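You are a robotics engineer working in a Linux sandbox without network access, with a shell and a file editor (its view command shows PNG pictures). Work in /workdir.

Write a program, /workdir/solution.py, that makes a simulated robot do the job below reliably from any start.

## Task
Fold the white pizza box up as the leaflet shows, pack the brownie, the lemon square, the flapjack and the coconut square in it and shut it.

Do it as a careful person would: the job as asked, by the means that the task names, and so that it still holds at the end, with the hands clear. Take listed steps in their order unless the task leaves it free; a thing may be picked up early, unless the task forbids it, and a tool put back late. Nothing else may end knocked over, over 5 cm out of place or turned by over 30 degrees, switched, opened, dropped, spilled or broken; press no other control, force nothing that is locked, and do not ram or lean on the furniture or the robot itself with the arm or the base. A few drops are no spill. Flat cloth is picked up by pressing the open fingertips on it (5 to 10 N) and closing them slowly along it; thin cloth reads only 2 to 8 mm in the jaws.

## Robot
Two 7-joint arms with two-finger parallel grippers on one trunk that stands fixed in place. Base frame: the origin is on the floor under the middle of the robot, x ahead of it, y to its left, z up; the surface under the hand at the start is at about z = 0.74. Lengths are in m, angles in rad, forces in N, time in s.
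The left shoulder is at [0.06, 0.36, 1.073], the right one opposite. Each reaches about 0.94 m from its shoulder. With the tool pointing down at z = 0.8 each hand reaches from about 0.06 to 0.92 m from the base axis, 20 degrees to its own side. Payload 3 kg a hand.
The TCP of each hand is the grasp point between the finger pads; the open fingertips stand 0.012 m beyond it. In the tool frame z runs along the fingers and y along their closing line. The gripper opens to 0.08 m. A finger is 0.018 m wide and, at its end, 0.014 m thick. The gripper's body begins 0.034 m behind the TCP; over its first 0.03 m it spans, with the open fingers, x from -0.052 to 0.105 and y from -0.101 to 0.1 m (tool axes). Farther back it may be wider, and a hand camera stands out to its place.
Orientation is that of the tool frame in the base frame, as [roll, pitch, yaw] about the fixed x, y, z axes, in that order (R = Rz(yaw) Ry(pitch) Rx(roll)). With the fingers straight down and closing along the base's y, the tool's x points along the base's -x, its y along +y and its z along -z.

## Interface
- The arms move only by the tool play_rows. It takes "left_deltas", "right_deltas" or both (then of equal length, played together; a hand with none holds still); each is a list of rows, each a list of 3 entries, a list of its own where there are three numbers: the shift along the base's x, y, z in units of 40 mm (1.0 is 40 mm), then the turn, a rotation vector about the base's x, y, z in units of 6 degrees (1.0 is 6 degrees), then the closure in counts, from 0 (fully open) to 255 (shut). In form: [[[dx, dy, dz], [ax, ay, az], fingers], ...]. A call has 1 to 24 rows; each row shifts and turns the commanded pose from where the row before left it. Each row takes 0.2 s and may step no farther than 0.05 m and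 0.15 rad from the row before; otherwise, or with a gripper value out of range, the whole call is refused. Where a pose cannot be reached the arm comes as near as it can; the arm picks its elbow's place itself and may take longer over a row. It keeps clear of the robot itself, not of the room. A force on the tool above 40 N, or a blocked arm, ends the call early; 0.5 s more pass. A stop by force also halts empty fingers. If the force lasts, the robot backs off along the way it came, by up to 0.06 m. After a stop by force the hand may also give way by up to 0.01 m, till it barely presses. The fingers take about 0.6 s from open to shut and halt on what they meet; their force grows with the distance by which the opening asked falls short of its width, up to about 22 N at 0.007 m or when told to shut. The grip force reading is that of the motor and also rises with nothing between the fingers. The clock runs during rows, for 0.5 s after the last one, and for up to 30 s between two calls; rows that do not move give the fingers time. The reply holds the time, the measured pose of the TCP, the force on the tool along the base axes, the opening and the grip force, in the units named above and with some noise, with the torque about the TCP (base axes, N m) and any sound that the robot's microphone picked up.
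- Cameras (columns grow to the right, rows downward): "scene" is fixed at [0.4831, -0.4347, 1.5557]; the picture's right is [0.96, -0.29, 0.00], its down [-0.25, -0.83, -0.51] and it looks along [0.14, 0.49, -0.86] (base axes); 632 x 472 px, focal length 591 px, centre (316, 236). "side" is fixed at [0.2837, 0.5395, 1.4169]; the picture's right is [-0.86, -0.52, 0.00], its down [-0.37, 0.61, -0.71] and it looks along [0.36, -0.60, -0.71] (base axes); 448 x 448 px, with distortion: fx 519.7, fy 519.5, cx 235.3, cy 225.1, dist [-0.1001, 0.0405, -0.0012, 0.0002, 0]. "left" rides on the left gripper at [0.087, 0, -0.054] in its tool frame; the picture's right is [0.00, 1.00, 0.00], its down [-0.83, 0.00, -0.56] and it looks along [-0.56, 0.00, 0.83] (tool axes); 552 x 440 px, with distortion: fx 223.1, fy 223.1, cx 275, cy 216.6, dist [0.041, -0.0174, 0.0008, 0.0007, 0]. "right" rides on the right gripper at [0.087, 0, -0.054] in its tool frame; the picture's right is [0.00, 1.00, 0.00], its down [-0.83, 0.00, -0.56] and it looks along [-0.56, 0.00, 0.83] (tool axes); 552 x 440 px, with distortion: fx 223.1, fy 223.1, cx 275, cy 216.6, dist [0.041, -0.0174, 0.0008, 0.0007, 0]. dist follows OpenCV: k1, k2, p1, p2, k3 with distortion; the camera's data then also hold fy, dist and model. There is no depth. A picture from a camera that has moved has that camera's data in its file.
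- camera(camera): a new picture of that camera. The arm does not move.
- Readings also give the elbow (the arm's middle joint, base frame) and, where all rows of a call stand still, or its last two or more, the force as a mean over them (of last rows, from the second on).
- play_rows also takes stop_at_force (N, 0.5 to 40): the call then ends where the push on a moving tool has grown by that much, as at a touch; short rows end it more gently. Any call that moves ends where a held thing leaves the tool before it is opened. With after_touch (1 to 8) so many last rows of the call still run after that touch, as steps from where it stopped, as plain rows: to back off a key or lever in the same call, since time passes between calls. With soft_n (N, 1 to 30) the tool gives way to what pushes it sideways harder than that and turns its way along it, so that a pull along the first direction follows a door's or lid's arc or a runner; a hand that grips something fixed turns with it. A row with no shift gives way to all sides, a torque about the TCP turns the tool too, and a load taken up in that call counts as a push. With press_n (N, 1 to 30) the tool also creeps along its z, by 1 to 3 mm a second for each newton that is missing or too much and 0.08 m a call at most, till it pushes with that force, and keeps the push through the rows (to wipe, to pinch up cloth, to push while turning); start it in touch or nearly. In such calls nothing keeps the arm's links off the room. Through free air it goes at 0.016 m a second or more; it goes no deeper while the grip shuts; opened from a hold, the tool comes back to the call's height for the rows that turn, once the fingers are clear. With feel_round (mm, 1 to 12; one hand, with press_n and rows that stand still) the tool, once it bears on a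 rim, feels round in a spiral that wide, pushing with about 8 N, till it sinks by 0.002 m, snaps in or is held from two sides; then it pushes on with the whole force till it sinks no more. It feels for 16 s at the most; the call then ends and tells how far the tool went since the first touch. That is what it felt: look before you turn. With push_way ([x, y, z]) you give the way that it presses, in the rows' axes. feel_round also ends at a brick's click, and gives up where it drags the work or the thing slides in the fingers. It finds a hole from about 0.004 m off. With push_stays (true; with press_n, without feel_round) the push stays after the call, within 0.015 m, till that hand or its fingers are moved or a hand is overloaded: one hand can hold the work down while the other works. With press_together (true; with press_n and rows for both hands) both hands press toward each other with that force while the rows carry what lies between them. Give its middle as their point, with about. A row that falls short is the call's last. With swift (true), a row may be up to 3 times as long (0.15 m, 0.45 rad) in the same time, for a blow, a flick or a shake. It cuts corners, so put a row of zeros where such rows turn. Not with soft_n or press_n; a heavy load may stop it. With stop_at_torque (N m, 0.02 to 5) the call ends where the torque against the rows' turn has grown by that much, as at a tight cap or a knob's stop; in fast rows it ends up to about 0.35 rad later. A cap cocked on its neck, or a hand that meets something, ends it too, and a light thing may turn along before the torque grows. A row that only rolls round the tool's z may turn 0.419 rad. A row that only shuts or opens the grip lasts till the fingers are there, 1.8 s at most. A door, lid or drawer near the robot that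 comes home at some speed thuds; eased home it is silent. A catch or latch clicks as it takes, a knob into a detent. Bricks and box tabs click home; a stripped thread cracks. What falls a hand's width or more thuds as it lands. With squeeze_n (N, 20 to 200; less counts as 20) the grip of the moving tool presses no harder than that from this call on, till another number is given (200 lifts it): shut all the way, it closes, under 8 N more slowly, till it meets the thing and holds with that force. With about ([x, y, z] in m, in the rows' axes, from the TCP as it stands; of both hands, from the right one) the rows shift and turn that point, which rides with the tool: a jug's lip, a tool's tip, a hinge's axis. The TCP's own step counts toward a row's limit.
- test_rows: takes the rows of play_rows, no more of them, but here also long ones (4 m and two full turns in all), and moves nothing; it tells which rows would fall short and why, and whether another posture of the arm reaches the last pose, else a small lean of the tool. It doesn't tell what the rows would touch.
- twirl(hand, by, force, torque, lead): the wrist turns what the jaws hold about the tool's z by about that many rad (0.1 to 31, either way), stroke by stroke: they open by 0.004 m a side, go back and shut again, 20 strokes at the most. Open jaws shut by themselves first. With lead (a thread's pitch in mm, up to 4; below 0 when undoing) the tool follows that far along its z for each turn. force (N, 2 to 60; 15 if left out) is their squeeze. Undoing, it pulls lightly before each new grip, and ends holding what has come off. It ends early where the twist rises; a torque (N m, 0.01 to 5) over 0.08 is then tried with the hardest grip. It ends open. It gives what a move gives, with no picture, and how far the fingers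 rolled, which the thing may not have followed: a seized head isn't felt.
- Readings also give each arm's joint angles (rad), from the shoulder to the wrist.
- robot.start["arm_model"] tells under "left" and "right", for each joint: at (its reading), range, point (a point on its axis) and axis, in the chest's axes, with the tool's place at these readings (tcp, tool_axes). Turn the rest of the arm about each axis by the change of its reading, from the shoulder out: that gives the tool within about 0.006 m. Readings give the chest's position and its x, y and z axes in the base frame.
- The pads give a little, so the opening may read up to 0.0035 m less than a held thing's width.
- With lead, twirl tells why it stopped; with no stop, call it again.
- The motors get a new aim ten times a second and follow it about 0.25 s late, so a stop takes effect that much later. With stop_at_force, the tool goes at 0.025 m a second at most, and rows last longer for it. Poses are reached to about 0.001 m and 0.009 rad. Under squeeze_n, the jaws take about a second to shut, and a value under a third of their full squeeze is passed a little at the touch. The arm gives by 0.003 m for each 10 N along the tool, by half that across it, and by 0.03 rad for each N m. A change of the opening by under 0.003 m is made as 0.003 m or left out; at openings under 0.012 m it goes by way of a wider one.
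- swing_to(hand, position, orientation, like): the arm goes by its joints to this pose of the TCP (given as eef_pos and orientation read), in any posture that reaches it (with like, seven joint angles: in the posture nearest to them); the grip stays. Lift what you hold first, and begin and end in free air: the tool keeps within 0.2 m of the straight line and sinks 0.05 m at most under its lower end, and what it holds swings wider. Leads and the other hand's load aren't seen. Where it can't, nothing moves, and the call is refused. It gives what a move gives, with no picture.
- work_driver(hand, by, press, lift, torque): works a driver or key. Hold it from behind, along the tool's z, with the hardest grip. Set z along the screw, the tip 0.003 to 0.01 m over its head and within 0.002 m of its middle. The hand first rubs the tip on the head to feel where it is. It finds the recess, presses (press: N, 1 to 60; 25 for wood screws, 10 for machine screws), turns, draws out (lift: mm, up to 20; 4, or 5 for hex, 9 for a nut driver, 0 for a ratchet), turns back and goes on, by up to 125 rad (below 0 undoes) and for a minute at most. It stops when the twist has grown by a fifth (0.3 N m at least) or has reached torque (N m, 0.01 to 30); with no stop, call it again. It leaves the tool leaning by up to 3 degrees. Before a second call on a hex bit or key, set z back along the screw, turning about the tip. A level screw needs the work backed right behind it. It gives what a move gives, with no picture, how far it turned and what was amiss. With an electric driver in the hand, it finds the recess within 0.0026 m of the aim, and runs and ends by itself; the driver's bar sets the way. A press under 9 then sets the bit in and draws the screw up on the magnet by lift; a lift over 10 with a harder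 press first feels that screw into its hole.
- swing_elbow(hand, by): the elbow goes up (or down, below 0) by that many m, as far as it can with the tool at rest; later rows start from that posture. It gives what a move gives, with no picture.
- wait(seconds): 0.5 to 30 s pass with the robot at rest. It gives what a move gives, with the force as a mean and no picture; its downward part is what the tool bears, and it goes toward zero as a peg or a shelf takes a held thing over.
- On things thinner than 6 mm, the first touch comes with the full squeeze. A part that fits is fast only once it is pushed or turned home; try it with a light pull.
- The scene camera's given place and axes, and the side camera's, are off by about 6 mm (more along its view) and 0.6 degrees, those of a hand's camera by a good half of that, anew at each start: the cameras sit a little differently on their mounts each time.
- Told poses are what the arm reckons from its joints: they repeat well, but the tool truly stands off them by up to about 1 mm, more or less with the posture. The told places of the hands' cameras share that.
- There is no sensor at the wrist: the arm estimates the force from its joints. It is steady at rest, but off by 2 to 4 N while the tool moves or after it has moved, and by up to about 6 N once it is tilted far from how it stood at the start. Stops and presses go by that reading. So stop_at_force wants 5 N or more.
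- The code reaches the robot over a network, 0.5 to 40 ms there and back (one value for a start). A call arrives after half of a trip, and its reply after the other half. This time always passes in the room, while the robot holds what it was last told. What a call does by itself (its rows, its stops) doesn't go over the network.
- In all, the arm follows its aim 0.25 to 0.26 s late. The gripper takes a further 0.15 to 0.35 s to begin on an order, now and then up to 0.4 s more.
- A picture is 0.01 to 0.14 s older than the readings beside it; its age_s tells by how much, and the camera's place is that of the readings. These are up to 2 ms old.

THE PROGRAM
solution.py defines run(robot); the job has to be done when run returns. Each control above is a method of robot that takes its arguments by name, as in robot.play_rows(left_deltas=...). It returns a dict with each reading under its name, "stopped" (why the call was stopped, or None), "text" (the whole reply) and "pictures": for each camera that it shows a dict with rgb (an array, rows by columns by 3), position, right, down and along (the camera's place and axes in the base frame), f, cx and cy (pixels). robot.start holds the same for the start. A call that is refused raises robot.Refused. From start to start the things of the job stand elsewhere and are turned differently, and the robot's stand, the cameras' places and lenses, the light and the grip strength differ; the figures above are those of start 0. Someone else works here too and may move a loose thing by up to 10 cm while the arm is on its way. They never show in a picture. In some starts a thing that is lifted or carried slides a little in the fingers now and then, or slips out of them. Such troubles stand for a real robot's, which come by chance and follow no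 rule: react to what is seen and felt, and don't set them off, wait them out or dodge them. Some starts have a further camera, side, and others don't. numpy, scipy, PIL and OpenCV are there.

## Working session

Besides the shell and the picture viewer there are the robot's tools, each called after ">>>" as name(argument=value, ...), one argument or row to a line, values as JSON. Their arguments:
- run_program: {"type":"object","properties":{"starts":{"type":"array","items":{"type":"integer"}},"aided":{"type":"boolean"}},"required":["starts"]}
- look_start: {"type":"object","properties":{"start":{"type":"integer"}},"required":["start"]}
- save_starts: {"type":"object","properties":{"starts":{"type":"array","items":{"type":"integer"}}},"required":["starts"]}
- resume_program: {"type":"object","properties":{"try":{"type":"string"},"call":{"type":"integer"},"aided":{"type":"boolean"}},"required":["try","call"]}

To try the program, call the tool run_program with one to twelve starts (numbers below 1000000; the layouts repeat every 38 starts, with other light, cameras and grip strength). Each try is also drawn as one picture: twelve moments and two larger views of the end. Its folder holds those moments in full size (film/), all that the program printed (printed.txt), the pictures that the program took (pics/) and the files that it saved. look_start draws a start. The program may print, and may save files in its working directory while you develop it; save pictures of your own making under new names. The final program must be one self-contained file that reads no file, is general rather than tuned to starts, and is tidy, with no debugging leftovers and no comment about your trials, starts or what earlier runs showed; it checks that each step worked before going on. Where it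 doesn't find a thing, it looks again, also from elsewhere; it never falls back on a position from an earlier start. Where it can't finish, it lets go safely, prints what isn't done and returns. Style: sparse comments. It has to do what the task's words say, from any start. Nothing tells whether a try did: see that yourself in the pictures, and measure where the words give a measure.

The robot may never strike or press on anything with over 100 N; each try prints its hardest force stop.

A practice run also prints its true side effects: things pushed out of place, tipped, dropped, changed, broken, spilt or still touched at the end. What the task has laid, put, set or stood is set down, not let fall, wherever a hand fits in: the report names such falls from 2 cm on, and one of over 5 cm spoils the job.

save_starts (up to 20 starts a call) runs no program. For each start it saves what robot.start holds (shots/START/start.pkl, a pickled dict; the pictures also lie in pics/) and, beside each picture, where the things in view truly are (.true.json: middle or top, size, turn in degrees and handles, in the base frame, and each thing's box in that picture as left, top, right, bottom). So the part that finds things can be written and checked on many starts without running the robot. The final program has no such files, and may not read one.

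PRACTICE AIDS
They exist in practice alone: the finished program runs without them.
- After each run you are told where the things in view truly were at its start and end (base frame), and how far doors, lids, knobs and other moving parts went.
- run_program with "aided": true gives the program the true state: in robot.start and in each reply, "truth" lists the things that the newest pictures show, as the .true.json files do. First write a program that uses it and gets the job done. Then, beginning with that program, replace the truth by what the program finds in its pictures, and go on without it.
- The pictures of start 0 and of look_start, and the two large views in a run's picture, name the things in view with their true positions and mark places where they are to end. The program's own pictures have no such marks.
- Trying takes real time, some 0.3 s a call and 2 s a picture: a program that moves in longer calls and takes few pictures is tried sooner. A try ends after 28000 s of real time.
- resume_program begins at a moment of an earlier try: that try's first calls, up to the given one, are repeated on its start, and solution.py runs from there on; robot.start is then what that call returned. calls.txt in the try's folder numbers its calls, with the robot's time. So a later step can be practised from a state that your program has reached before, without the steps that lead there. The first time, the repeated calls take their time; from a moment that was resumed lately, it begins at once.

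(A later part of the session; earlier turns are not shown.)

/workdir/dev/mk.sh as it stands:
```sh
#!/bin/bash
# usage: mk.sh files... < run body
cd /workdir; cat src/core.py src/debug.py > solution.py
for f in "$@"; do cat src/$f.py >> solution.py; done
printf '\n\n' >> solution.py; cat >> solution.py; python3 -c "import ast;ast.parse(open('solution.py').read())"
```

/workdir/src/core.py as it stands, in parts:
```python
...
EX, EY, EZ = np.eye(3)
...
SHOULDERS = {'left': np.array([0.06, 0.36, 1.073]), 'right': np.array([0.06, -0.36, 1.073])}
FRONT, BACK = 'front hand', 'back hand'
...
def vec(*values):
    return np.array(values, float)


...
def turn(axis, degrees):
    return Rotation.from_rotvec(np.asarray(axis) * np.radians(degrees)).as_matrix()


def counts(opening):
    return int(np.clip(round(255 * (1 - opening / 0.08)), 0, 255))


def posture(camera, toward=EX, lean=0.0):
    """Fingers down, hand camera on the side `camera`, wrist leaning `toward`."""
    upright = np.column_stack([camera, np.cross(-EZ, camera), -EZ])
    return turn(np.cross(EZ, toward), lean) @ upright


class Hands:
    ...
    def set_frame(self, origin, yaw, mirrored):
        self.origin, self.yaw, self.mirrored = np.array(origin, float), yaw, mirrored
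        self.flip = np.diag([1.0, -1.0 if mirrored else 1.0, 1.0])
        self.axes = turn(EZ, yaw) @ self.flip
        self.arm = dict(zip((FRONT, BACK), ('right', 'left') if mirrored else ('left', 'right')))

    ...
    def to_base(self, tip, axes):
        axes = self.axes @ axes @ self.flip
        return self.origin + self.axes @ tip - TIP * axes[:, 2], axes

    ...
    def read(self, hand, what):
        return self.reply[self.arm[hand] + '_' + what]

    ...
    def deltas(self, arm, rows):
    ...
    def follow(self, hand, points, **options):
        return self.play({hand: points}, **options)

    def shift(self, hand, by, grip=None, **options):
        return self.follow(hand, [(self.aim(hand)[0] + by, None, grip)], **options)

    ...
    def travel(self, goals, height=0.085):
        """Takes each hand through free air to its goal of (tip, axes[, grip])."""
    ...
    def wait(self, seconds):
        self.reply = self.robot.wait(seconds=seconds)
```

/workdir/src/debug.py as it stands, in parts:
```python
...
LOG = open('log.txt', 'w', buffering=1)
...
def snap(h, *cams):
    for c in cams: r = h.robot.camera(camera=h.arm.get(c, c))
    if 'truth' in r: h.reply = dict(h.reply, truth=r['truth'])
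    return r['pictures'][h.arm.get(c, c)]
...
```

```bash
cd /workdir; ls runs | tail -5; ls runs/045_start29; cat runs/045_start29/log.txt | cut -c1-220; tail -40 solution.py; cat dev/log.sh dev/l.sh dev/n.sh dev/last.py
```

```text
041_start29
042_start29
043_start29
044_start29
045_start29
calls.txt
film
film.png
log.txt
pics
printed.txt
solution.py
2 3s  F[798.4 124.4  13.6] e[ 0.2  0.2 -0.2] F[-0.4 -0.1 -0.1] o63.9 (b z242.9 F[0 0 0])    box[607  27   1] 179 t0 
3 4s  F[798.2 124.7  13.9] e[ 0.2  0.7 -0.1] F[-0.7  0.1 -0.9] o52.9 (b z242.9 F[0 0 0])    box[607  27   1] 179 t0 
# 3 brownie cmd 53.0 open 52.90 grip 0.1 box[607  27   1] 179 t0 
# 4    open 52.90 grip 0.0 box[607  27   1] 179 t0 
5 6s  F[798.1 124.7  13.9] e[ 0.1  0.7 -0.1] F[-0.7  0.  -1. ] o49.9 (b z242.9 F[0 0 0])    box[607  27   1] 179 t0 
# 5 brownie cmd 50.0 open 49.90 grip 0.0 box[607  27   1] 179 t0 
# 6    open 49.90 grip 0.1 box[607  27   1] 179 t0 
7 8s  F[798.1 124.7  14. ] e[0.1 0.7 0. ] F[-0.7  0.  -0.9] o45.3 (b z242.9 F[0 0 0])    box[607  27   1] 179 t0 
# 7 brownie cmd 47.0 open 45.30 grip 0.8 box[607  27   1] 179 t0 
# 8    open 45.50 grip 1.3 box[607  27   1] 179 t0 
9 10s  F[798.1 124.5  14.4] e[0. 0. 0.] F[-0.6  0.1 -0.2] o42.1 (b z243.0 F[0 0 0]) stopped in row 1 (left hand): the held thing left the tool; the commanded pose is now the measured one   box[607  27   1] 179 t0 
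# 9 brownie cmd 44.0 open 42.10 grip 3.2 box[607  27   1] 179 t0 
# 10    open 46.20 grip 2.6 box[607  27   1] 179 t0 
11 12s  F[798.  124.5  31.3] e[0. 0. 0.] F[ 0.1 -1.  -0.4] o42.1 (b z242.9 F[0 0 0]) stopped in row 2 (left hand): the held thing left the tool; the commanded pose is now the measured one   box[607  27   1] 179 t0 
12 13s  F[797.8 124.8  44.3] e[-0.3  0.3 -0.2] F[ 0.6 -0.5 -0.2] o45.1 (b z242.9 F[0 0 0])    box[607  27   1] 179 t0 
# 14 [([0.798, 0.124, 0.759], 0)] [ 0.4 -0.3 -0.3] 0.0451 0.1 box[607  27   1] 179 t0 
15 16s  F[798.9 123.9  22.3] e[ 0.8 -0.5  7.8] F[-4.6  0.2 13.8] o45.1 (b z243.2 F[-1 -1  0])    box[607  27   1] 179 t0 
16 18s  F[798.1 123.8  14.6] e[ 0.1 -0.2  0.6] F[-0.5 -0.8 -0.9] o64.2 (b z242.9 F[0 0 1])    box[607  27   1] 179 t0 
17 19s  F[798.2 123.6 113.4] e[ 0.2 -0.4 -0.6] F[-0.1 -0.2 -1.9] o64.2 (b z242.8 F[1 0 0])    box[607  27   1] 179 t0 
19 21s  F[600.3 299.2 199.7] e[ 0.2 -0.4 -0.1] F[ 0.5 -1.6 -0.6] o64.2 (b z242.8 F[-1  0  1])    box[607  27   1] 179 t0 
20 24s  B[ 789.  -120.7   13.8] e[-0.5  0.1 -0.1] F[-0.5 -0.3 -1.1] o63.9 (f z199.9 F[ 0 -1  0])    box[607  27   1] 179 t0 
21 25s  B[ 790.5 -121.2   14. ] e[ 0.5 -0.2  0. ] F[-0.1 -0.5  0.1] o52.9 (f z199.9 F[ 0 -1  1])    box[607  27   1] 179 t0 
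# 21 coconut square cmd 53.0 open 52.90 grip 0.0 box[607  27   1] 179 t0 
# 22    open 52.90 grip 0.1 box[607  27   1] 179 t0 
23 27s  B[ 790.5 -121.2   14. ] e[ 0.5 -0.2  0. ] F[-0.1 -0.5  0. ] o49.9 (f z199.9 F[ 0 -1  0])    box[607  27   1] 179 t0 
# 23 coconut square cmd 50.0 open 49.90 grip 0.0 box[607  27   1] 179 t0 
# 24    open 49.90 grip 0.1 box[607  27   1] 179 t0 
25 29s  B[ 790.5 -121.2   14.1] e[ 0.5 -0.2  0.1] F[-0.1 -0.6  0.2] o46.2 (f z199.9 F[ 0 -1  1])    box[607  27   1] 179 t0 
# 25 coconut square cmd 47.0 open 46.20 grip 3.1 box[607  27   1] 179 t0 
# 26    open 46.50 grip 3.4 box[607  27   1] 179 t0 
27 31s  B[ 790.5 -121.2   14.1] e[0. 0. 0.] F[-0.1 -0.6 -0.1] o38.4 (f z199.9 F[ 0 -1  1]) stopped in row 1 (right hand): the held thing left the tool; the commanded pose is now the measured one   box[607  27   1] 179 t0
# 27 coconut square cmd 44.0 open 38.40 grip 8.7 box[607  27   1] 179 t0 
# 28    open 45.30 grip 3.4 box[607  27   1] 179 t0 
29 33s  B[ 790.5 -121.2   14.1] e[0. 0. 0.] F[-0.1 -0.5  0. ] o36.3 (f z199.9 F[ 0 -1  1]) stopped in row 1 (right hand): the held thing left the tool; the commanded pose is now the measured one   box[607  27   1] 179 t0
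# 29 coconut square cmd 41.0 open 36.30 grip 10.2 box[607  27   1] 179 t0 
# 30    open 42.80 grip 3.1 box[607  27   1] 179 t0 
31 35s  B[ 790.5 -121.1   14. ] e[0. 0. 0.] F[-0.3 -0.4  0.1] o37.0 (f z199.9 F[ 0 -1  0]) stopped in row 1 (right hand): the held thing left the tool; the commanded pose is now the measured one   box[607  27   1] 179 t0
# 31 coconut square cmd 38.0 open 37.00 grip 5.6 box[607  27   1] 179 t0 
# 32    open 36.80 grip 4.8 box[607  27   1] 179 t0 
33 37s  B[ 790.3 -121.2   44.3] e[-0.2 -0.1  0.3] F[-0.2  0.3 -0.9] o36.8 (f z199.9 F[ 0 -1  1])    box[607  27   1] 179 t0 
# 35 [([0.79, -0.121, 0.789], 0)] [-0.1  0.3 -1. ] 0.0368 4.8 box[607  27   1] 179 t0 
36 40s  B[ 790.4 -121.3   14.7] e[-0.1 -0.2  0.7] F[-0.4 -0.4 -0.3] o37.0 (f z199.9 F[ 0 -1  0])    box[607  27   1] 179 t0 
37 41s  B[ 790.6 -121.2   13.9] e[ 0.6 -0.2 -0.1] F[ 0.  -0.1  0.4] o64.2 (f z199.9 F[ 0 -1  0])    box[607  27   1] 179 t0 
38 42s  B[ 789.6 -121.7  113.2] e[-0.4 -0.7 -0.8] F[ 0.   1.1 -1. ] o64.2 (f z199.8 F[-1 -2  0])    box[607  27   1] 179 t0 
40 44s  B[ 599.8 -299.9  200.4] e[-0.1  0.1  0.2] F[ 0.3  2.1 -0.9] o64.2 (f z199.7 F[ 0  0 -1])    box[607  27   1] 179 t0 
# 40 end box[607  27   1] 179 t0 
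    hands.follow(FRONT, [before(0.09, 0.064, 40), before(0.13, 0.08, 30), before(0.15, 0.09, 8)], step=0.01, free=True)
    note(hands, 'free')
    hands.follow(BACK, [astride(0)], step=0.005)
    note(hands, 'lower')
    hands.follow(FRONT, [before(0.125, 0.068, 8)], free=True)
    hands.follow(FRONT, [before(0.10, 0.068, 8), before(0.087, 0.062, 8)], step=0.006)
    note(hands, 'touched')
    hands.follow(FRONT, [before(0.0735, 0.057, 8)], step=0.005)
    note(hands, 'pushed')
    for lean, y in ((11, 0.0735), (17, 0.0735), (22, 0.077), (22, 0.095)):
        hands.play({BACK: [astride(lean)] * 3, FRONT: [before(y, 0.057, 8)] * 3})
        note(hands, 'tuck', lean)
    hands.follow(FRONT, [before(0.095, 0.08, 15), before(0.05, 0.08, 15), before(0.05, 0.06, 15)], step=0.01)
    note(hands, 'on top')
    hands.press(FRONT, 15)
    note(hands, 'pressed')
    hands.follow(BACK, [(astride(20)[0] + vec(0, -0.015, 0.015), astride(10)[1]), (vec(0, -0.17, 0.1), posture(-EY))], step=0.01)
    note(hands, 'back off')
    hands.shift(FRONT, 0.05 * EZ, step=0.005, free=True)
    note(hands, 'front off')


@guarded
def run(h):
    snap(h,'scene'); true_frame(h)
    T={t['name']:t for t in h.reply['truth']}
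    h.set_frame([0,0,0.74],0,False)
    for name,hand,last in (('brownie',FRONT,0.044),('coconut square',BACK,0.038)):
        t=T[name]; c=vec(*t['centre'][:2],0.014); yaw=t['yaw']+90
        P=turn(EZ,yaw)@posture(-EX,-EX,5)
        h.travel({hand:(c,P,counts(0.064))},height=0.1)
        for o in np.arange(0.053,last-.0001,-0.003):
            h.follow(hand,[(c,None,counts(o))]); 
            note(h,name,'cmd %.1f'%(o*1000),'open %.2f'%(h.read(hand,'opening')*1000),'grip',h.read(hand,'grasp_force'))
            h.wait(0.5); note(h,'   open %.2f'%(h.read(hand,'opening')*1000),'grip',h.read(hand,'grasp_force'))
        h.shift(hand,0.03*EZ,step=0.01); h.wait(1.0)
        snap(h,hand); note(h,[ (t['centre'],t.get('tilt')) for t in h.reply['truth'] if t['name']==name], h.force(hand),h.read(hand,'opening'),h.read(hand,'grasp_force'))
        h.shift(hand,-0.03*EZ,step=0.01); h.follow(hand,[(c,None,counts(0.064))]); h.shift(hand,0.1*EZ)
        snap(h,hand)
        h.travel({hand:(vec(.6,.3 if hand==FRONT else -.3,.2),posture(-EX))})
#!/bin/bash
# log.sh N [start] [run]
r=${3:-$(ls /workdir/runs | sort -n | tail -1 | cut -d_ -f1)}
d=$(ls -d /workdir/runs/${r}_*${2} | head -1)
tail -n ${1:-40} $d/log.txt | cut -c1-300
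#!/bin/bash
/workdir/dev/log.sh "$@" | sed -E 's/(bE[FN]|fE[FN]|side[FN]|inner|top|front)=[0-9.]* //g; s/stopped in row [0-9]+ \((.)[a-z]+ hand\): the held thing left the tool; the commanded pose is now the measured one/LEFT(\1)/; s/  +/ /g' | cut -c1-220
#!/bin/bash
/workdir/dev/l.sh "$@" | awk '/^#/||/Trouble/{print;next}{sub(/ box\[.*/,"");sub(/ (flap|wing.|lid|back)=.*/,"");print}'
import sys, glob, cv2, numpy as np, os
def lastrun(k=1): return sorted(glob.glob('/workdir/runs/*'), key=lambda p:int(os.path.basename(p).split('_')[0]))[-k]
if __name__=='__main__':
    a=sys.argv[1:]
    run=lastrun() if a[0]=='-' else glob.glob('/workdir/runs/%03d_*'%int(a[0]))[0]
    fs=[f for f in sorted(glob.glob(run+'/pics/*.png')) if not os.path.basename(f).startswith('000')]
    cols=int(a[1]); sel=a[2] if len(a)>2 else ':'
    if len(a)>3 and a[3]!='-': fs=[f for f in fs if any(c in os.path.basename(f) for c in a[3].split(','))]
    fs=eval('fs[%s]'%sel) if ':' in sel else [fs[int(i)] for i in sel.split(',')]
    w=int(a[4]) if len(a)>4 else 552; h=w*440//552
    ims=[]
    for f in fs:
        im=cv2.imread(f)
        if 'left' in os.path.basename(f) or 'right' in os.path.basename(f): im=cv2.rotate(im,cv2.ROTATE_180)
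        s=min(w/im.shape[1],h/im.shape[0]); im=cv2.resize(im,None,fx=s,fy=s,interpolation=cv2.INTER_AREA if s<1 else cv2.INTER_CUBIC)
        o=np.zeros((h,w,3),np.uint8); o[:im.shape[0],:im.shape[1]]=im[:h,:w]
        cv2.putText(o,os.path.basename(f)[:-4],(4,16),0,0.55,(0,0,255),2); ims.append(o)
    while len(ims)%cols: ims.append(ims[0]*0)
    cv2.imwrite('/workdir/pics/v.png',np.vstack([np.hstack(ims[j:j+cols]) for j in range(0,len(ims),cols)]))
```

```bash
cd /workdir; cat shots/29/*scene*.true.json 2>/dev/null | head -c 5000 || ls shots/29 shots/29/pics; ls shots/29 shots/29/pics
```

```text
shots/29:
pics
start.pkl

shots/29/pics:
000_left.json
000_left.png
000_left.true.json
000_right.json
000_right.png
000_right.true.json
000_scene.json
000_scene.png
000_scene.true.json
000_side.json
000_side.png
000_side.true.json
```

```bash
cd /workdir; python3 -c "
import json
d=json.load(open('shots/29/pics/000_scene.true.json'))
for t in d['things']: print({k:v for k,v in t.items()})
" | cut -c1-420; cat runs/045_start29/printed.txt | head -20; cat runs/045_start29/calls.txt | head -14 | cut -c1-200
```

```text
{'name': 'white pizza box', 'centre': [0.607, 0.027, 0.741], 'size': [0.163, 0.173, 0.003], 'yaw': 179.0, 'tilt': 0, 'foot_top_z': [0.74, 0.743], 'box': [238, 204, 354, 302]}
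{'name': 'brownie', 'centre': [0.798, 0.124, 0.759], 'size': [0.048, 0.048, 0.022], 'yaw': -93.0, 'tilt': 0, 'foot_top_z': [0.748, 0.77], 'box': [391, 230, 425, 262]}
{'name': 'white pizza box inside', 'top': [0.607, 0.026, 0.743], 'size': [0.136, 0.136], 'yaw': 179.0}
{'name': 'lemon square', 'centre': [0.795, 0.042, 0.759], 'size': [0.048, 0.048, 0.022], 'yaw': -90.0, 'tilt': 0, 'foot_top_z': [0.748, 0.77], 'box': [374, 261, 408, 295]}
{'name': 'flapjack', 'centre': [0.793, -0.04, 0.759], 'size': [0.048, 0.048, 0.022], 'yaw': -95.0, 'tilt': 0, 'foot_top_z': [0.748, 0.77], 'box': [353, 294, 390, 332]}
{'name': 'coconut square', 'centre': [0.79, -0.121, 0.759], 'size': [0.048, 0.048, 0.022], 'yaw': -91.0, 'tilt': 0, 'foot_top_z': [0.748, 0.77], 'box': [331, 332, 369, 371]}
{'name': 'white pizza box lid', 'centre': [0.602, -0.189, 0.741], 'moves': 'turns', 'axis': [-1.0, 0.02, 0.0], 'pivot': [0.604, -0.107, 0.741], 'now': 0.0, 'shut_open': [90.0, 0.0], 'box': [170, 285, 297, 403]}
{'name': 'blue lolly stick', 'centre': [0.563, 0.377, 0.797], 'size': [0.045, 0.044, 0.097], 'yaw': -90.0, 'tilt': 0, 'foot_top_z': [0.749, 0.846], 'box': [345, 97, 365, 120]}
{'name': 'white pizza box lid flap', 'centre': [0.6, -0.29, 0.741], 'handles': [[0.6, -0.302, 0.741]], 'moves': 'turns', 'axis': [-1.0, 0.02, 0.0], 'pivot': [0.6, -0.27, 0.741], 'now': 0.0, 'shut_open': [90.0, 0.0], 'box': [163, 359, 243, 420]}
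{'name': 'purple lolly stick', 'centre': [0.638, 0.377, 0.797], 'size': [0.045, 0.044, 0.097], 'yaw': -90.0, 'tilt': 0, 'foot_top_z': [0.749, 0.846], 'box': [376, 108, 396, 131]}
{'name': 'white pizza box left lid wing', 'centre': [0.698, -0.194, 0.741], 'handles': [[0.711, -0.205, 0.741]], 'moves': 'turns', 'axis': [-0.02, -1.0, 0.0], 'pivot': [0.679, -0.191, 0.741], 'now': 0.0, 'shut_open': [90.0, 0.0], 'box': [249, 324, 303, 403]}
{'name': 'white pizza box right lid wing', 'centre': [0.506, -0.19, 0.741], 'handles': [[0.493, -0.201, 0.741]], 'moves': 'turns', 'axis': [0.02, 1.0, 0.0], 'pivot': [0.525, -0.187, 0.741], 'now': 0.0, 'shut_open': [90.0, 0.0], 'box': [160, 286, 224, 355]}
{'name': 'green lolly stick', 'centre': [0.713, 0.377, 0.797], 'size': [0.045, 0.044, 0.097], 'yaw': -90.0, 'tilt': 0, 'foot_top_z': [0.749, 0.846], 'box': [407, 119, 428, 142]}
{'name': 'white pizza box back wall', 'centre': [0.604, -0.083, 0.741], 'moves': 'turns', 'axis': [-1.0, 0.02, 0.0], 'pivot': [0.605, -0.059, 0.741], 'now': -0.0, 'shut_open': [90.0, 0.0], 'box': [224, 265, 312, 323]}
{'name': 'orange lolly stick', 'centre': [0.563, 0.453, 0.797], 'size': [0.045, 0.044, 0.097], 'yaw': -90.0, 'tilt': 0, 'foot_top_z': [0.749, 0.846], 'box': [359, 78, 379, 100]}
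{'name': 'yellow lolly stick', 'centre': [0.638, 0.453, 0.797], 'size': [0.045, 0.044, 0.097], 'yaw': -90.0, 'tilt': 0, 'foot_top_z': [0.749, 0.846], 'box': [389, 88, 409, 111]}
1 0.1 s camera
2 2.7 s play_rows
3 3.9 s play_rows
4 4.9 s wait
5 6.1 s play_rows
6 7.1 s wait
7 8.3 s play_rows
8 9.4 s wait
9 10.4 s play_rows
10 11.4 s wait
11 12.4 s play_rows
12 13.1 s play_rows
13 14.6 s wait
14 14.6 s camera
```

```bash
cd /workdir; dev/mk.sh <<'EOF'
@guarded
def run(h):
    snap(h,'scene')
    T={t['name']:t for t in h.reply['truth']}
    h.set_frame([0,0,0.74],0,False)
    def rd(hand): return 'o%.1f g%.1f'%(h.read(hand,'opening')*1000,h.read(hand,'grasp_force'))
    for name,o in (('brownie',0.047),('lemon square',0.046),('flapjack',0.045),('coconut square',0.044)):
        t=T[name]; c=vec(*t['centre'][:2],0.013); yaw=(t['yaw']+45)%90-45
        hand=FRONT if c[1]>0 else BACK
        P=turn(EZ,yaw)@posture(-EX,-EX,5)
        h.travel({hand:(c,P,counts(0.064))},height=0.1)
        out=[]
        h.follow(hand,[(c,None,counts(o))]); out.append(rd(hand))
        for i in range(3): h.wait(0.5); out.append(rd(hand))
        h.shift(hand,0.03*EZ,step=0.01); out.append('up '+rd(hand))
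        for i in range(2): h.wait(0.5); out.append(rd(hand))
        snap(h,'scene'); z=[t['centre'][2] for t in h.reply['truth'] if t['name']==name]
        print('#',name,o,out,z,file=LOG)
        if z and z[0]<0.77: h.shift(hand,0*EZ,counts(0.064))
        h.shift(hand,-0.03*EZ,step=0.01); h.follow(hand,[(c,None,counts(0.064))]); h.shift(hand,0.1*EZ)
        h.travel({hand:(vec(.6,.3 if hand==FRONT else -.3,.2),posture(-EX))})
EOF
python3 - <<'EOF'
import json,glob
for s in range(38):
    d=json.load(open(f'/workdir/shots/{s}/pics/000_scene.true.json'))
    T={t['name']:t for t in d['things']}
    print(s,[T[n]['centre'][:2] for n in ('brownie','coconut square') if n in T],end=' | ')
EOF
```

```text
0 [[0.801, 0.123], [0.801, -0.123]] | 1 [[0.836, 0.047], [0.836, -0.199]] | 2 [[0.896, 0.128], [0.879, -0.118]] | 3 [[0.816, -0.06], [0.836, -0.305]] | 4 [[0.84, 0.051], [0.847, -0.194]] | 5 [[0.805, 0.115], [0.836, -0.129]] | 6 [[0.826, 0.032], [0.845, -0.213]] | 7 [[0.794, 0.142], [0.785, -0.104]] | 8 [[0.845, 0.079], [0.835, -0.166]] | 9 [[0.793, 0.022], [0.793, -0.224]] | 10 [[0.85, 0.17], [0.849, -0.076]] | 11 [[0.794, 0.12], [0.79, -0.126]] | 12 [[0.841, 0.038], [0.832, -0.207]] | 13 [[0.801, 0.123], [0.801, -0.123]] | 14 [[0.787, 0.015], [0.793, 0.261]] | 15 [[0.796, 0.121], [0.794, -0.125]] | 16 [[0.797, 0.153], [0.783, -0.093]] | 17 [[0.835, -0.003], [0.836, -0.249]] | 18 [[0.763, 0.112], [0.788, -0.132]] | 19 [[0.844, 0.077], [0.845, -0.169]] | 20 [[0.845, 0.179], [0.85, -0.067]] | 21 [[0.766, -0.078], [0.747, -0.323]] | 22 [[0.848, 0.147], [0.844, -0.099]] | 23 [[0.788, 0.161], [0.783, -0.085]] | 24 [[0.786, 0.011], [0.793, -0.235]] | 25 [[0.788, 0.06], [0.825, -0.183]] | 26 [[0.795, 0.097], [0.783, -0.148]] | 27 [[0.794, 0.126], [0.787, -0.12]] | 28 [[0.791, 0.114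], [0.785, -0.132]] | 29 [[0.798, 0.124], [0.79, -0.121]] | 30 [[0.784, 0.118], [0.784, -0.128]] | 31 [[0.837, 0.134], [0.838, -0.112]] | 32 [[0.789, 0.281], [0.795, 0.035]] | 33 [[0.79, 0.135], [0.798, -0.111]] | 34 [[0.76, 0.329], [0.784, 0.084]] | 35 [[0.794, 0.248], [0.784, 0.003]] | 36 [[0.77, 0.124], [0.763, -0.122]] | 37 [[0.793, 0.12], [0.785, -0.126]] | 
```

>>> run_program(
  starts=[0,15,27],
  aided=true,
)

```text
start 0: the program ran to its end; ended at 69 s after 58 calls; force stops 0; side effects: none; picture: runs/046_start0/film.png
truly, at the start (base frame, m): white pizza box middle [0.602, 0.075, 0.741], turned 169.0 degrees; brownie middle [0.801, 0.123, 0.759], turned -92.0 degrees; white pizza box inside top [0.602, 0.073, 0.743], turned 169.0 degrees; lemon square middle [0.801, 0.041, 0.759], turned -88.0 degrees; flapjack middle [0.801, -0.041, 0.759], turned -93.0 degrees; coconut square middle [0.801, -0.123, 0.759], turned -89.0 degrees; white pizza box lid flap middle [0.542, -0.236, 0.741], turned to 0.0 degrees (shut 90.0, open 0.0); purple lolly stick middle [0.638, 0.327, 0.797], turned -90.0 degrees; blue lolly stick middle [0.563, 0.327, 0.797], turned -90.0 degrees; white pizza box lid middle [0.561, -0.137, 0.741], turned to 0.0 degrees (shut 90.0, open 0.0); white pizza box right lid wing middle [0.466, -0.122, 0.741], turned to 0.0 degrees (shut 90.0, open 0.0); green lolly stick middle [0.713, 0.327, 0.797], turned -90.0 degrees; yellow lolly stick middle [0.638, 0.403, 0.797], turned -90.0 degrees; orange lolly stick middle [0.563, 0.403, 0.797], turned -90.0 degrees; red lolly stick middle [0.713, 0.403, 0.797], turned -90.0 degrees; stick holder middle [0.638, 0.365, 0.769], turned -90.0 degrees
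truly, at the end (base frame, m): white pizza box middle [0.602, 0.075, 0.741], turned 169.0 degrees; brownie middle [0.801, 0.124, 0.759], turned -92.0 degrees; white pizza box inside top [0.602, 0.073, 0.743], turned 169.0 degrees; lemon square middle [0.801, 0.041, 0.759], turned -88.0 degrees; flapjack middle [0.801, -0.041, 0.759], turned -93.0 degrees; coconut square middle [0.801, -0.123, 0.759], turned -89.0 degrees; blue lolly stick middle [0.563, 0.327, 0.797], turned -90.0 degrees; purple lolly stick middle [0.638, 0.327, 0.797], turned -90.0 degrees; orange lolly stick middle [0.563, 0.403, 0.797], turned -90.0 degrees; yellow lolly stick middle [0.638, 0.403, 0.797], turned -90.0 degrees; green lolly stick middle [0.713, 0.327, 0.797], turned -90.0 degrees; stick holder middle [0.638, 0.365, 0.769], turned -90.0 degrees; red lolly stick middle [0.713, 0.403, 0.797], turned -90.0 degrees; white pizza box inner wall middle [0.633, 0.237, 0.741], turned to 0.0 degrees (shut 90.0, open 0.0); white pizza box lid flap middle [0.542, -0.236, 0.741], turned to 0.0 degrees (shut 90.0, open 0.0); white pizza box wall top middle [0.628, 0.211, 0.741], turned to -0.0 degrees (shut 90.0, open 0.0)
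truly, parts that move: white pizza box lid flap turns from 90 (shut) to 0 (open) degrees: 0 at the start, 0 to 0 on the way, 0 at the end; white pizza box lid turns from 90 (shut) to 0 (open) degrees: 0 at the start, 0 to 0 on the way, 0 at the end; white pizza box right lid wing turns from 90 (shut) to 0 (open) degrees: 0 at the start, 0 to 0 on the way, 0 at the end; white pizza box left front ear turns from 90 (shut) to 0 (open) degrees: -0 at the start, -0 to -0 on the way, -0 at the end; white pizza box left side turns from 90 (shut) to 0 (open) degrees: 0 at the start, 0 to 0 on the way, 0 at the end; white pizza box front wall turns from 90 (shut) to 0 (open) degrees: -0 at the start, -0 to -0 on the way, -0 at the end; white pizza box wall top turns from 90 (shut) to 0 (open) degrees: -0 at the start, -0 to -0 on the way, -0 at the end; white pizza box inner wall turns from 90 (shut) to 0 (open) degrees: 0 at the start, 0 to 0 on the way, 0 at the end

start 15: the program ran to its end; ended at 64 s after 56 calls; force stops 0; side effects: none; picture: runs/046_start15/film.png
truly, at the start (base frame, m): white pizza box middle [0.57, 0.03, 0.741], turned 154.0 degrees; brownie middle [0.796, 0.121, 0.759], turned -92.0 degrees; white pizza box inside top [0.569, 0.029, 0.743], turned 154.0 degrees; lemon square middle [0.796, 0.039, 0.759], turned -88.0 degrees; flapjack middle [0.795, -0.043, 0.759], turned -94.0 degrees; coconut square middle [0.794, -0.125, 0.759], turned -90.0 degrees; purple lolly stick middle [0.638, 0.327, 0.797], turned -90.0 degrees; blue lolly stick middle [0.563, 0.327, 0.797], turned -90.0 degrees; green lolly stick middle [0.713, 0.327, 0.797], turned -90.0 degrees; yellow lolly stick middle [0.638, 0.403, 0.797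], turned -90.0 degrees; orange lolly stick middle [0.563, 0.403, 0.797], turned -90.0 degrees; red lolly stick middle [0.713, 0.403, 0.797], turned -90.0 degrees; stick holder middle [0.638, 0.365, 0.769], turned -90.0 degrees; white pizza box inner wall middle [0.641, 0.179, 0.741], turned to -0.0 degrees (shut 90.0, open 0.0); white pizza box left lid wing middle [0.561, -0.209, 0.741], turned to 0.0 degrees (shut 90.0, open 0.0); white pizza box wall top middle [0.63, 0.155, 0.741], turned to -0.0 degrees (shut 90.0, open 0.0)
truly, at the end (base frame, m): white pizza box middle [0.57, 0.03, 0.741], turned 154.0 degrees; brownie middle [0.796, 0.121, 0.759], turned -92.0 degrees; white pizza box inside top [0.569, 0.029, 0.743], turned 154.0 degrees; lemon square middle [0.796, 0.039, 0.759], turned -88.0 degrees; flapjack middle [0.795, -0.044, 0.759], turned -94.0 degrees; coconut square middle [0.794, -0.124, 0.759], turned -90.0 degrees; blue lolly stick middle [0.563, 0.327, 0.797], turned -90.0 degrees; purple lolly stick middle [0.638, 0.327, 0.797], turned -90.0 degrees; orange lolly stick middle [0.563, 0.403, 0.797], turned -90.0 degrees; yellow lolly stick middle [0.638, 0.403, 0.797], turned -90.0 degrees; green lolly stick middle [0.713, 0.327, 0.797], turned -90.0 degrees; stick holder middle [0.638, 0.365, 0.769], turned -90.0 degrees; red lolly stick middle [0.713, 0.403, 0.797], turned -90.0 degrees; white pizza box left lid wing middle [0.561, -0.209, 0.741], turned to 0.0 degrees (shut 90.0, open 0.0); white pizza box inner wall middle [0.641, 0.179, 0.741], turned to -0.0 degrees (shut 90.0, open 0.0); white pizza box right front ear middle [0.523, 0.177, 0.741], turned to -0.0 degrees (shut 90.0, open 0.0)
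truly, parts that move: white pizza box inner wall turns from 90 (shut) to 0 (open) degrees: -0 at the start, -0 to -0 on the way, -0 at the end; white pizza box left lid wing turns from 90 (shut) to 0 (open) degrees: 0 at the start, 0 to 0 on the way, 0 at the end; white pizza box wall top turns from 90 (shut) to 0 (open) degrees: -0 at the start, -0 to -0 on the way, -0 at the end; white pizza box left front ear turns from 90 (shut) to 0 (open) degrees: -0 at the start, -0 to -0 on the way, -0 at the end; white pizza box front wall turns from 90 (shut) to 0 (open) degrees: -0 at the start, -0 to -0 on the way, -0 at the end; white pizza box left side turns from 90 (shut) to 0 (open) degrees: -0 at the start, -0 to -0 on the way, -0 at the end; white pizza box right front ear turns from 90 (shut) to 0 (open) degrees: -0 at the start, -0 to -0 on the way, -0 at the end; white pizza box left back ear turns from 90 (shut) to 0 (open) degrees: 0 at the start, 0 to 0 on the way, 0 at the end

start 27: the program ran to its end; ended at 68 s after 55 calls; force stops 0; side effects: none; picture: runs/046_start27/film.png
truly, at the start (base frame, m): white pizza box middle [0.604, -0.005, 0.741], turned 168.0 degrees; brownie middle [0.794, 0.126, 0.759], turned -93.0 degrees; white pizza box inside top [0.604, -0.007, 0.743], turned 168.0 degrees; lemon square middle [0.791, 0.044, 0.759], turned -90.0 degrees; flapjack middle [0.789, -0.038, 0.759], turned -95.0 degrees; coconut square middle [0.787, -0.12, 0.759], turned -91.0 degrees; white pizza box lid flap middle [0.54, -0.316, 0.741], turned to 0.0 degrees (shut 90.0, open 0.0); white pizza box lid middle [0.56, -0.217, 0.741], turned to 0.0 degrees (shut 90.0, open 0.0); white pizza box left lid wing middle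 [0.653, -0.24, 0.741], turned to 0.0 degrees (shut 90.0, open 0.0); white pizza box right lid wing middle [0.466, -0.201, 0.741], turned to 0.0 degrees (shut 90.0, open 0.0); white pizza box back wall middle [0.582, -0.114, 0.741], turned to -0.0 degrees (shut 90.0, open 0.0); white pizza box left back ear middle [0.685, -0.135, 0.741], turned to 0.0 degrees (shut 90.0, open 0.0); white pizza box right back ear middle [0.478, -0.092, 0.741], turned to 0.0 degrees (shut 90.0, open 0.0); blue lolly stick middle [0.563, 0.327, 0.797], turned -90.0 degrees; purple lolly stick middle [0.638, 0.327, 0.797], turned -90.0 degrees; white pizza box right front ear middle [0.523, 0.126, 0.741], turned to -0.0 degrees (shut 90.0, open 0.0)
truly, at the end (base frame, m): white pizza box middle [0.604, -0.005, 0.741], turned 168.0 degrees; brownie middle [0.794, 0.126, 0.759], turned -93.0 degrees; white pizza box inside top [0.604, -0.007, 0.743], turned 168.0 degrees; lemon square middle [0.792, 0.043, 0.759], turned -90.0 degrees; flapjack middle [0.789, -0.039, 0.759], turned -95.0 degrees; coconut square middle [0.787, -0.12, 0.759], turned -91.0 degrees; blue lolly stick middle [0.563, 0.327, 0.797], turned -90.0 degrees; purple lolly stick middle [0.638, 0.327, 0.797], turned -90.0 degrees; orange lolly stick middle [0.563, 0.403, 0.797], turned -90.0 degrees; yellow lolly stick middle [0.638, 0.403, 0.797], turned -90.0 degrees; green lolly stick middle [0.713, 0.327, 0.797], turned -90.0 degrees; stick holder middle [0.638, 0.365, 0.769], turned -90.0 degrees; red lolly stick middle [0.713, 0.403, 0.797], turned -90.0 degrees; white pizza box lid flap middle [0.54, -0.316, 0.741], turned to 0.0 degrees (shut 90.0, open 0.0); white pizza box left lid wing middle [0.653, -0.24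, 0.741], turned to 0.0 degrees (shut 90.0, open 0.0); white pizza box lid middle [0.56, -0.217, 0.741], turned to 0.0 degrees (shut 90.0, open 0.0)
truly, parts that move: white pizza box lid flap turns from 90 (shut) to 0 (open) degrees: 0 at the start, 0 to 0 on the way, 0 at the end; white pizza box lid turns from 90 (shut) to 0 (open) degrees: 0 at the start, 0 to 0 on the way, 0 at the end; white pizza box left lid wing turns from 90 (shut) to 0 (open) degrees: 0 at the start, 0 to 0 on the way, 0 at the end; white pizza box right lid wing turns from 90 (shut) to 0 (open) degrees: 0 at the start, 0 to 0 on the way, 0 at the end; white pizza box back wall turns from 90 (shut) to 0 (open) degrees: -0 at the start, -0 to -0 on the way, -0 at the end; white pizza box left back ear turns from 90 (shut) to 0 (open) degrees: 0 at the start, 0 to 0 on the way, 0 at the end; white pizza box right back ear turns from 90 (shut) to 0 (open) degrees: 0 at the start, 0 to 0 on the way, 0 at the end; white pizza box right front ear turns from 90 (shut) to 0 (open) degrees: -0 at the start, -0 to -0 on the way, -0 at the end
```

```bash
cd /workdir; for s in 0 15 27; do echo start $s; grep -E '^# [a-z]|left the' runs/046_start$s/log.txt | sed -E 's/stopped in row ([0-9]+).*left the tool.*/LEFT row \1/' | cut -c1-220; done
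```

```text
start 0
# brownie 0.047 ['o47.7 g1.1', 'o47.5 g1.4', 'o47.7 g1.5', 'o47.7 g1.6', 'up o47.7 g1.9', 'o47.7 g2.1', 'o47.7 g1.6'] [0.788]
# lemon square 0.046 ['o46.3 g0.7', 'o46.3 g0.5', 'o46.3 g1.8', 'o46.3 g1.6', 'up o46.9 g1.7', 'o47.0 g2.3', 'o47.0 g2.6'] [0.788]
36 43s  B[801.3 -41.3  15.7] e[0. 0. 0.] F[-1.1 -1.6  0.5] o44.9 (f z199.6 F[0 0 0]) LEFT row 1
# flapjack 0.045 ['o45.5 g1.2', 'o45.1 g1.3', 'o45.2 g1.3', 'o44.9 g1.5', 'up o44.9 g1.1', 'o44.9 g1.3', 'o44.9 g1.4'] [0.789]
# coconut square 0.044 ['o44.9 g1.6', 'o38.2 g9.0', 'o44.4 g1.1', 'o44.2 g1.3', 'up o44.2 g1.1', 'o44.2 g0.9', 'o44.2 g0.8'] [0.789]
start 15
# brownie 0.047 ['o47.3 g1.2', 'o47.3 g1.3', 'o47.3 g0.9', 'o47.5 g0.9', 'up o47.5 g0.9', 'o47.5 g0.5', 'o47.5 g1.9'] [0.789]
# lemon square 0.046 ['o45.1 g1.8', 'o45.0 g1.3', 'o45.0 g0.5', 'o45.0 g1.2', 'up o45.0 g0.8', 'o45.0 g1.3', 'o45.0 g0.6'] [0.789]
30 36s  B[794.3 -43.2  12.5] e[0. 0. 0.] F[ 0.6  1.7 -1. ] o44.2 (f z200.0 F[0 0 0]) LEFT row 1
# flapjack 0.045 ['o44.2 g1.2', 'o44.2 g1.2', 'o44.2 g1.3', 'o44.2 g1.4', 'up o44.2 g1.5', 'o44.2 g1.7', 'o44.2 g1.1'] [0.789]
44 52s  B[ 794.3 -125.1   13.4] e[0. 0. 0.] F[0.4 0.  0.6] o42.6 (f z200.0 F[-1  1  1]) LEFT row 1
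# coconut square 0.044 ['o42.6 g2.2', 'o42.6 g2.9', 'o42.6 g3.0', 'o42.6 g3.2', 'up o42.6 g2.1', 'o42.6 g2.6', 'o42.6 g2.3'] [0.79]
start 27
# brownie 0.047 ['o47.2 g0.8', 'o47.5 g1.0', 'o47.5 g1.2', 'o47.5 g0.8', 'up o47.2 g0.6', 'o47.9 g2.6', 'o47.9 g2.7'] [0.789]
16 21s  F[791.5  43.9  13.3] e[0. 0. 0.] F[-0.6  1.   1. ] o45.1 (b z222.3 F[ 1  1 -2]) LEFT row 1
# lemon square 0.046 ['o45.1 g0.8', 'o44.9 g1.0', 'o44.9 g1.2', 'o44.9 g1.3', 'up o44.9 g1.2', 'o44.9 g1.1', 'o44.9 g0.8'] [0.789]
29 37s  B[789.7 -38.4  12.9] e[0. 0. 0.] F[0.  1.2 0.4] o43.8 (f z200.4 F[-2  2  0]) LEFT row 1
# flapjack 0.045 ['o43.8 g1.4', 'o43.8 g1.8', 'o43.8 g1.7', 'o44.0 g2.5', 'up o43.7 g1.9', 'o43.7 g1.6', 'o43.7 g1.5'] [0.789]
# coconut square 0.044 ['o44.2 g1.9', 'o44.2 g1.2', 'o44.2 g1.9', 'o44.2 g2.2', 'up o44.2 g2.1', 'o44.2 g1.6', 'o44.2 g2.0'] [0.789]
```

```bash
cd /workdir
dev/mk.sh <<'EOF'
@guarded
def run(h):
    snap(h,'scene')
    T={t['name']:t for t in h.reply['truth']}
    h.set_frame([0,0,0.74],0,False)
    first=True
    for name in ('brownie','lemon square','flapjack','coconut square'):
        t=T[name]; yaw=(t['yaw']+45)%90-45
        hand=FRONT if t['centre'][1]>0 else BACK; arm=h.arm[hand]
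        out=turn(EZ,yaw)@EX; res=[]
        for lean in (0,10,15,20,25,30,35):
            P=turn(EZ,yaw)@posture(-EX,-EX,lean)
            for off in np.arange(-0.02,0.08,0.004):
                c=vec(*t['centre'][:2],0.0235)-off*out+0.0065*P[:,2]
                rows=[(*h.to_base(c+dz*EZ,P),0) for dz in (0.05,0)]
                r=h.robot.test_rows(**{arm+'_deltas':h.deltas(arm,rows)})
                if first: print(r,file=LOG); first=False
                if 'short' not in r['text']: break
            res.append((lean,round(off*1000)))
        print(name,np.round(np.linalg.norm(vec(*t['centre'][:2])-SHOULDERS[arm][:2]),3),yaw,res,file=LOG)
    print(r,file=LOG)
EOF
```

```text
(no output)
```

>>> run_program(
  starts=[2],
  aided=true,
)

```text
start 2: the program ran to its end; ended at 6 s after 327 calls; force stops 0; side effects: none; picture: runs/047_start2/film.png
truly, at the start (base frame, m): white pizza box middle [0.686, 0.015, 0.741], turned -168.0 degrees; brownie middle [0.896, 0.128, 0.759], turned -95.0 degrees; white pizza box inside top [0.687, 0.013, 0.743], turned -168.0 degrees; lemon square middle [0.89, 0.046, 0.759], turned -92.0 degrees; flapjack middle [0.885, -0.036, 0.759], turned -97.0 degrees; coconut square middle [0.879, -0.118, 0.759], turned -93.0 degrees; blue lolly stick middle [0.663, 0.327, 0.797], turned -90.0 degrees; white pizza box inner wall middle [0.653, 0.177, 0.741], turned to 0.0 degrees (shut 90.0, open 0.0); white pizza box right front ear middle [0.561, 0.104, 0.741], turned to -0.0 degrees (shut 90.0, open 0.0); white pizza box wall top middle [0.659, 0.15, 0.741], turned to -0.0 degrees (shut 90.0, open 0.0); purple lolly stick middle [0.738, 0.327, 0.797], turned -90.0 degrees; white pizza box front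 wall middle [0.664, 0.123, 0.741], turned to -0.0 degrees (shut 90.0, open 0.0); orange lolly stick middle [0.663, 0.403, 0.797], turned -90.0 degrees; white pizza box right back ear middle [0.605, -0.114, 0.741], turned to 0.0 degrees (shut 90.0, open 0.0); white pizza box right lid wing middle [0.637, -0.219, 0.741], turned to 0.0 degrees (shut 90.0, open 0.0); stick holder middle [0.738, 0.365, 0.769], turned -90.0 degrees
truly, at the end (base frame, m): white pizza box middle [0.686, 0.015, 0.741], turned -168.0 degrees; brownie middle [0.896, 0.128, 0.759], turned -95.0 degrees; white pizza box inside top [0.687, 0.013, 0.743], turned -168.0 degrees; lemon square middle [0.89, 0.046, 0.759], turned -92.0 degrees; flapjack middle [0.885, -0.036, 0.759], turned -97.0 degrees; coconut square middle [0.879, -0.118, 0.759], turned -93.0 degrees; blue lolly stick middle [0.663, 0.327, 0.797], turned -90.0 degrees; white pizza box inner wall middle [0.653, 0.177, 0.741], turned to 0.0 degrees (shut 90.0, open 0.0); white pizza box right front ear middle [0.561, 0.104, 0.741], turned to -0.0 degrees (shut 90.0, open 0.0); white pizza box wall top middle [0.659, 0.15, 0.741], turned to -0.0 degrees (shut 90.0, open 0.0); purple lolly stick middle [0.738, 0.327, 0.797], turned -90.0 degrees; white pizza box front wall middle [0.664, 0.123, 0.741], turned to -0.0 degrees (shut 90.0, open 0.0); orange lolly stick middle [0.663, 0.403, 0.797], turned -90.0 degrees; white pizza box right back ear middle [0.605, -0.114, 0.741], turned to 0.0 degrees (shut 90.0, open 0.0); white pizza box right lid wing middle [0.637, -0.219, 0.741], turned to 0.0 degrees (shut 90.0, open 0.0); stick holder middle [0.738, 0.365, 0.769], turned -90.0 degrees
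truly, parts that move: white pizza box inner wall turns from 90 (shut) to 0 (open) degrees: 0 at the start, 0 to 0 on the way, 0 at the end; white pizza box right front ear turns from 90 (shut) to 0 (open) degrees: -0 at the start, -0 to -0 on the way, -0 at the end; white pizza box wall top turns from 90 (shut) to 0 (open) degrees: -0 at the start, -0 to -0 on the way, -0 at the end; white pizza box front wall turns from 90 (shut) to 0 (open) degrees: -0 at the start, -0 to -0 on the way, -0 at the end; white pizza box right back ear turns from 90 (shut) to 0 (open) degrees: 0 at the start, 0 to 0 on the way, 0 at the end; white pizza box right lid wing turns from 90 (shut) to 0 (open) degrees: 0 at the start, 0 to 0 on the way, 0 at the end
```

```bash
cd /workdir; cut -c1-700 runs/047_start2/log.txt
```

```text
{'stopped': None, 'text': 'left hand would fall short: row 1, 2 (row 1: the arm is stretched; short by 0.089 m and 0.035 rad; no clear posture reaches the last pose from here)', 'left hand would fall short': 'row 1, 2 (row 1: the arm is stretched; short by 0.089 m and 0.035 rad; no clear posture reaches the last pose from here)', 'truth': [{'name': 'white pizza box', 'centre': [0.686, 0.015, 0.741], 'size': [0.163, 0.173, 0.003], 'yaw': -168.0, 'tilt': 0, 'foot_top_z': [0.74, 0.743]}, {'name': 'brownie', 'centre': [0.896, 0.128, 0.759], 'size': [0.048, 0.048, 0.022], 'yaw': -95.0, 'tilt': 0, 'foot_top_z': [0.748, 0.77]}, {'name': 'white pizza box inside', 'top': [0.687, 0.013, 0.743], 'size'
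brownie 0.868 -5.0 [(0, 68), (10, 36), (15, 20), (20, 8), (25, -4), (30, -12), (35, -20)]
lemon square 0.887 -2.0 [(0, 76), (10, 56), (15, 44), (20, 32), (25, 20), (30, 8), (35, 0)]
flapjack 0.886 -7.0 [(0, 76), (10, 64), (15, 48), (20, 36), (25, 24), (30, 16), (35, 8)]
coconut square 0.854 -3.0 [(0, 56), (10, 24), (15, 8), (20, -4), (25, -16), (30, -20), (35, -20)]
{'stopped': None, 'text': 'every row is in reach', 'every row is in reach': '', 'truth': [{'name': 'white pizza box', 'centre': [0.686, 0.015, 0.741], 'size': [0.163, 0.173, 0.003], 'yaw': -168.0, 'tilt': 0, 'foot_top_z': [0.74, 0.743]}, {'name': 'brownie', 'centre': [0.896, 0.128, 0.759], 'size': [0.048, 0.048, 0.022], 'yaw': -95.0, 'tilt': 0, 'foot_top_z': [0.748, 0.77]}, {'name': 'white pizza box inside', 'top': [0.687, 0.013, 0.743], 'size': [0.136, 0.136], 'yaw': -168.0}, {'name': 'lemon square', 'centre': [0.89, 0.046, 0.759], 'size': [0.048, 0.048, 0.022], 'yaw': -92.0, 'tilt': 0, 'foot_top_z': [0.748, 0.77]}, {'name': 'flapjack', 'centre': [0.885, -0.036, 0.759], 'size': [0.048, 0.04
# 327 end box[686  15   1] -168 t0 
```

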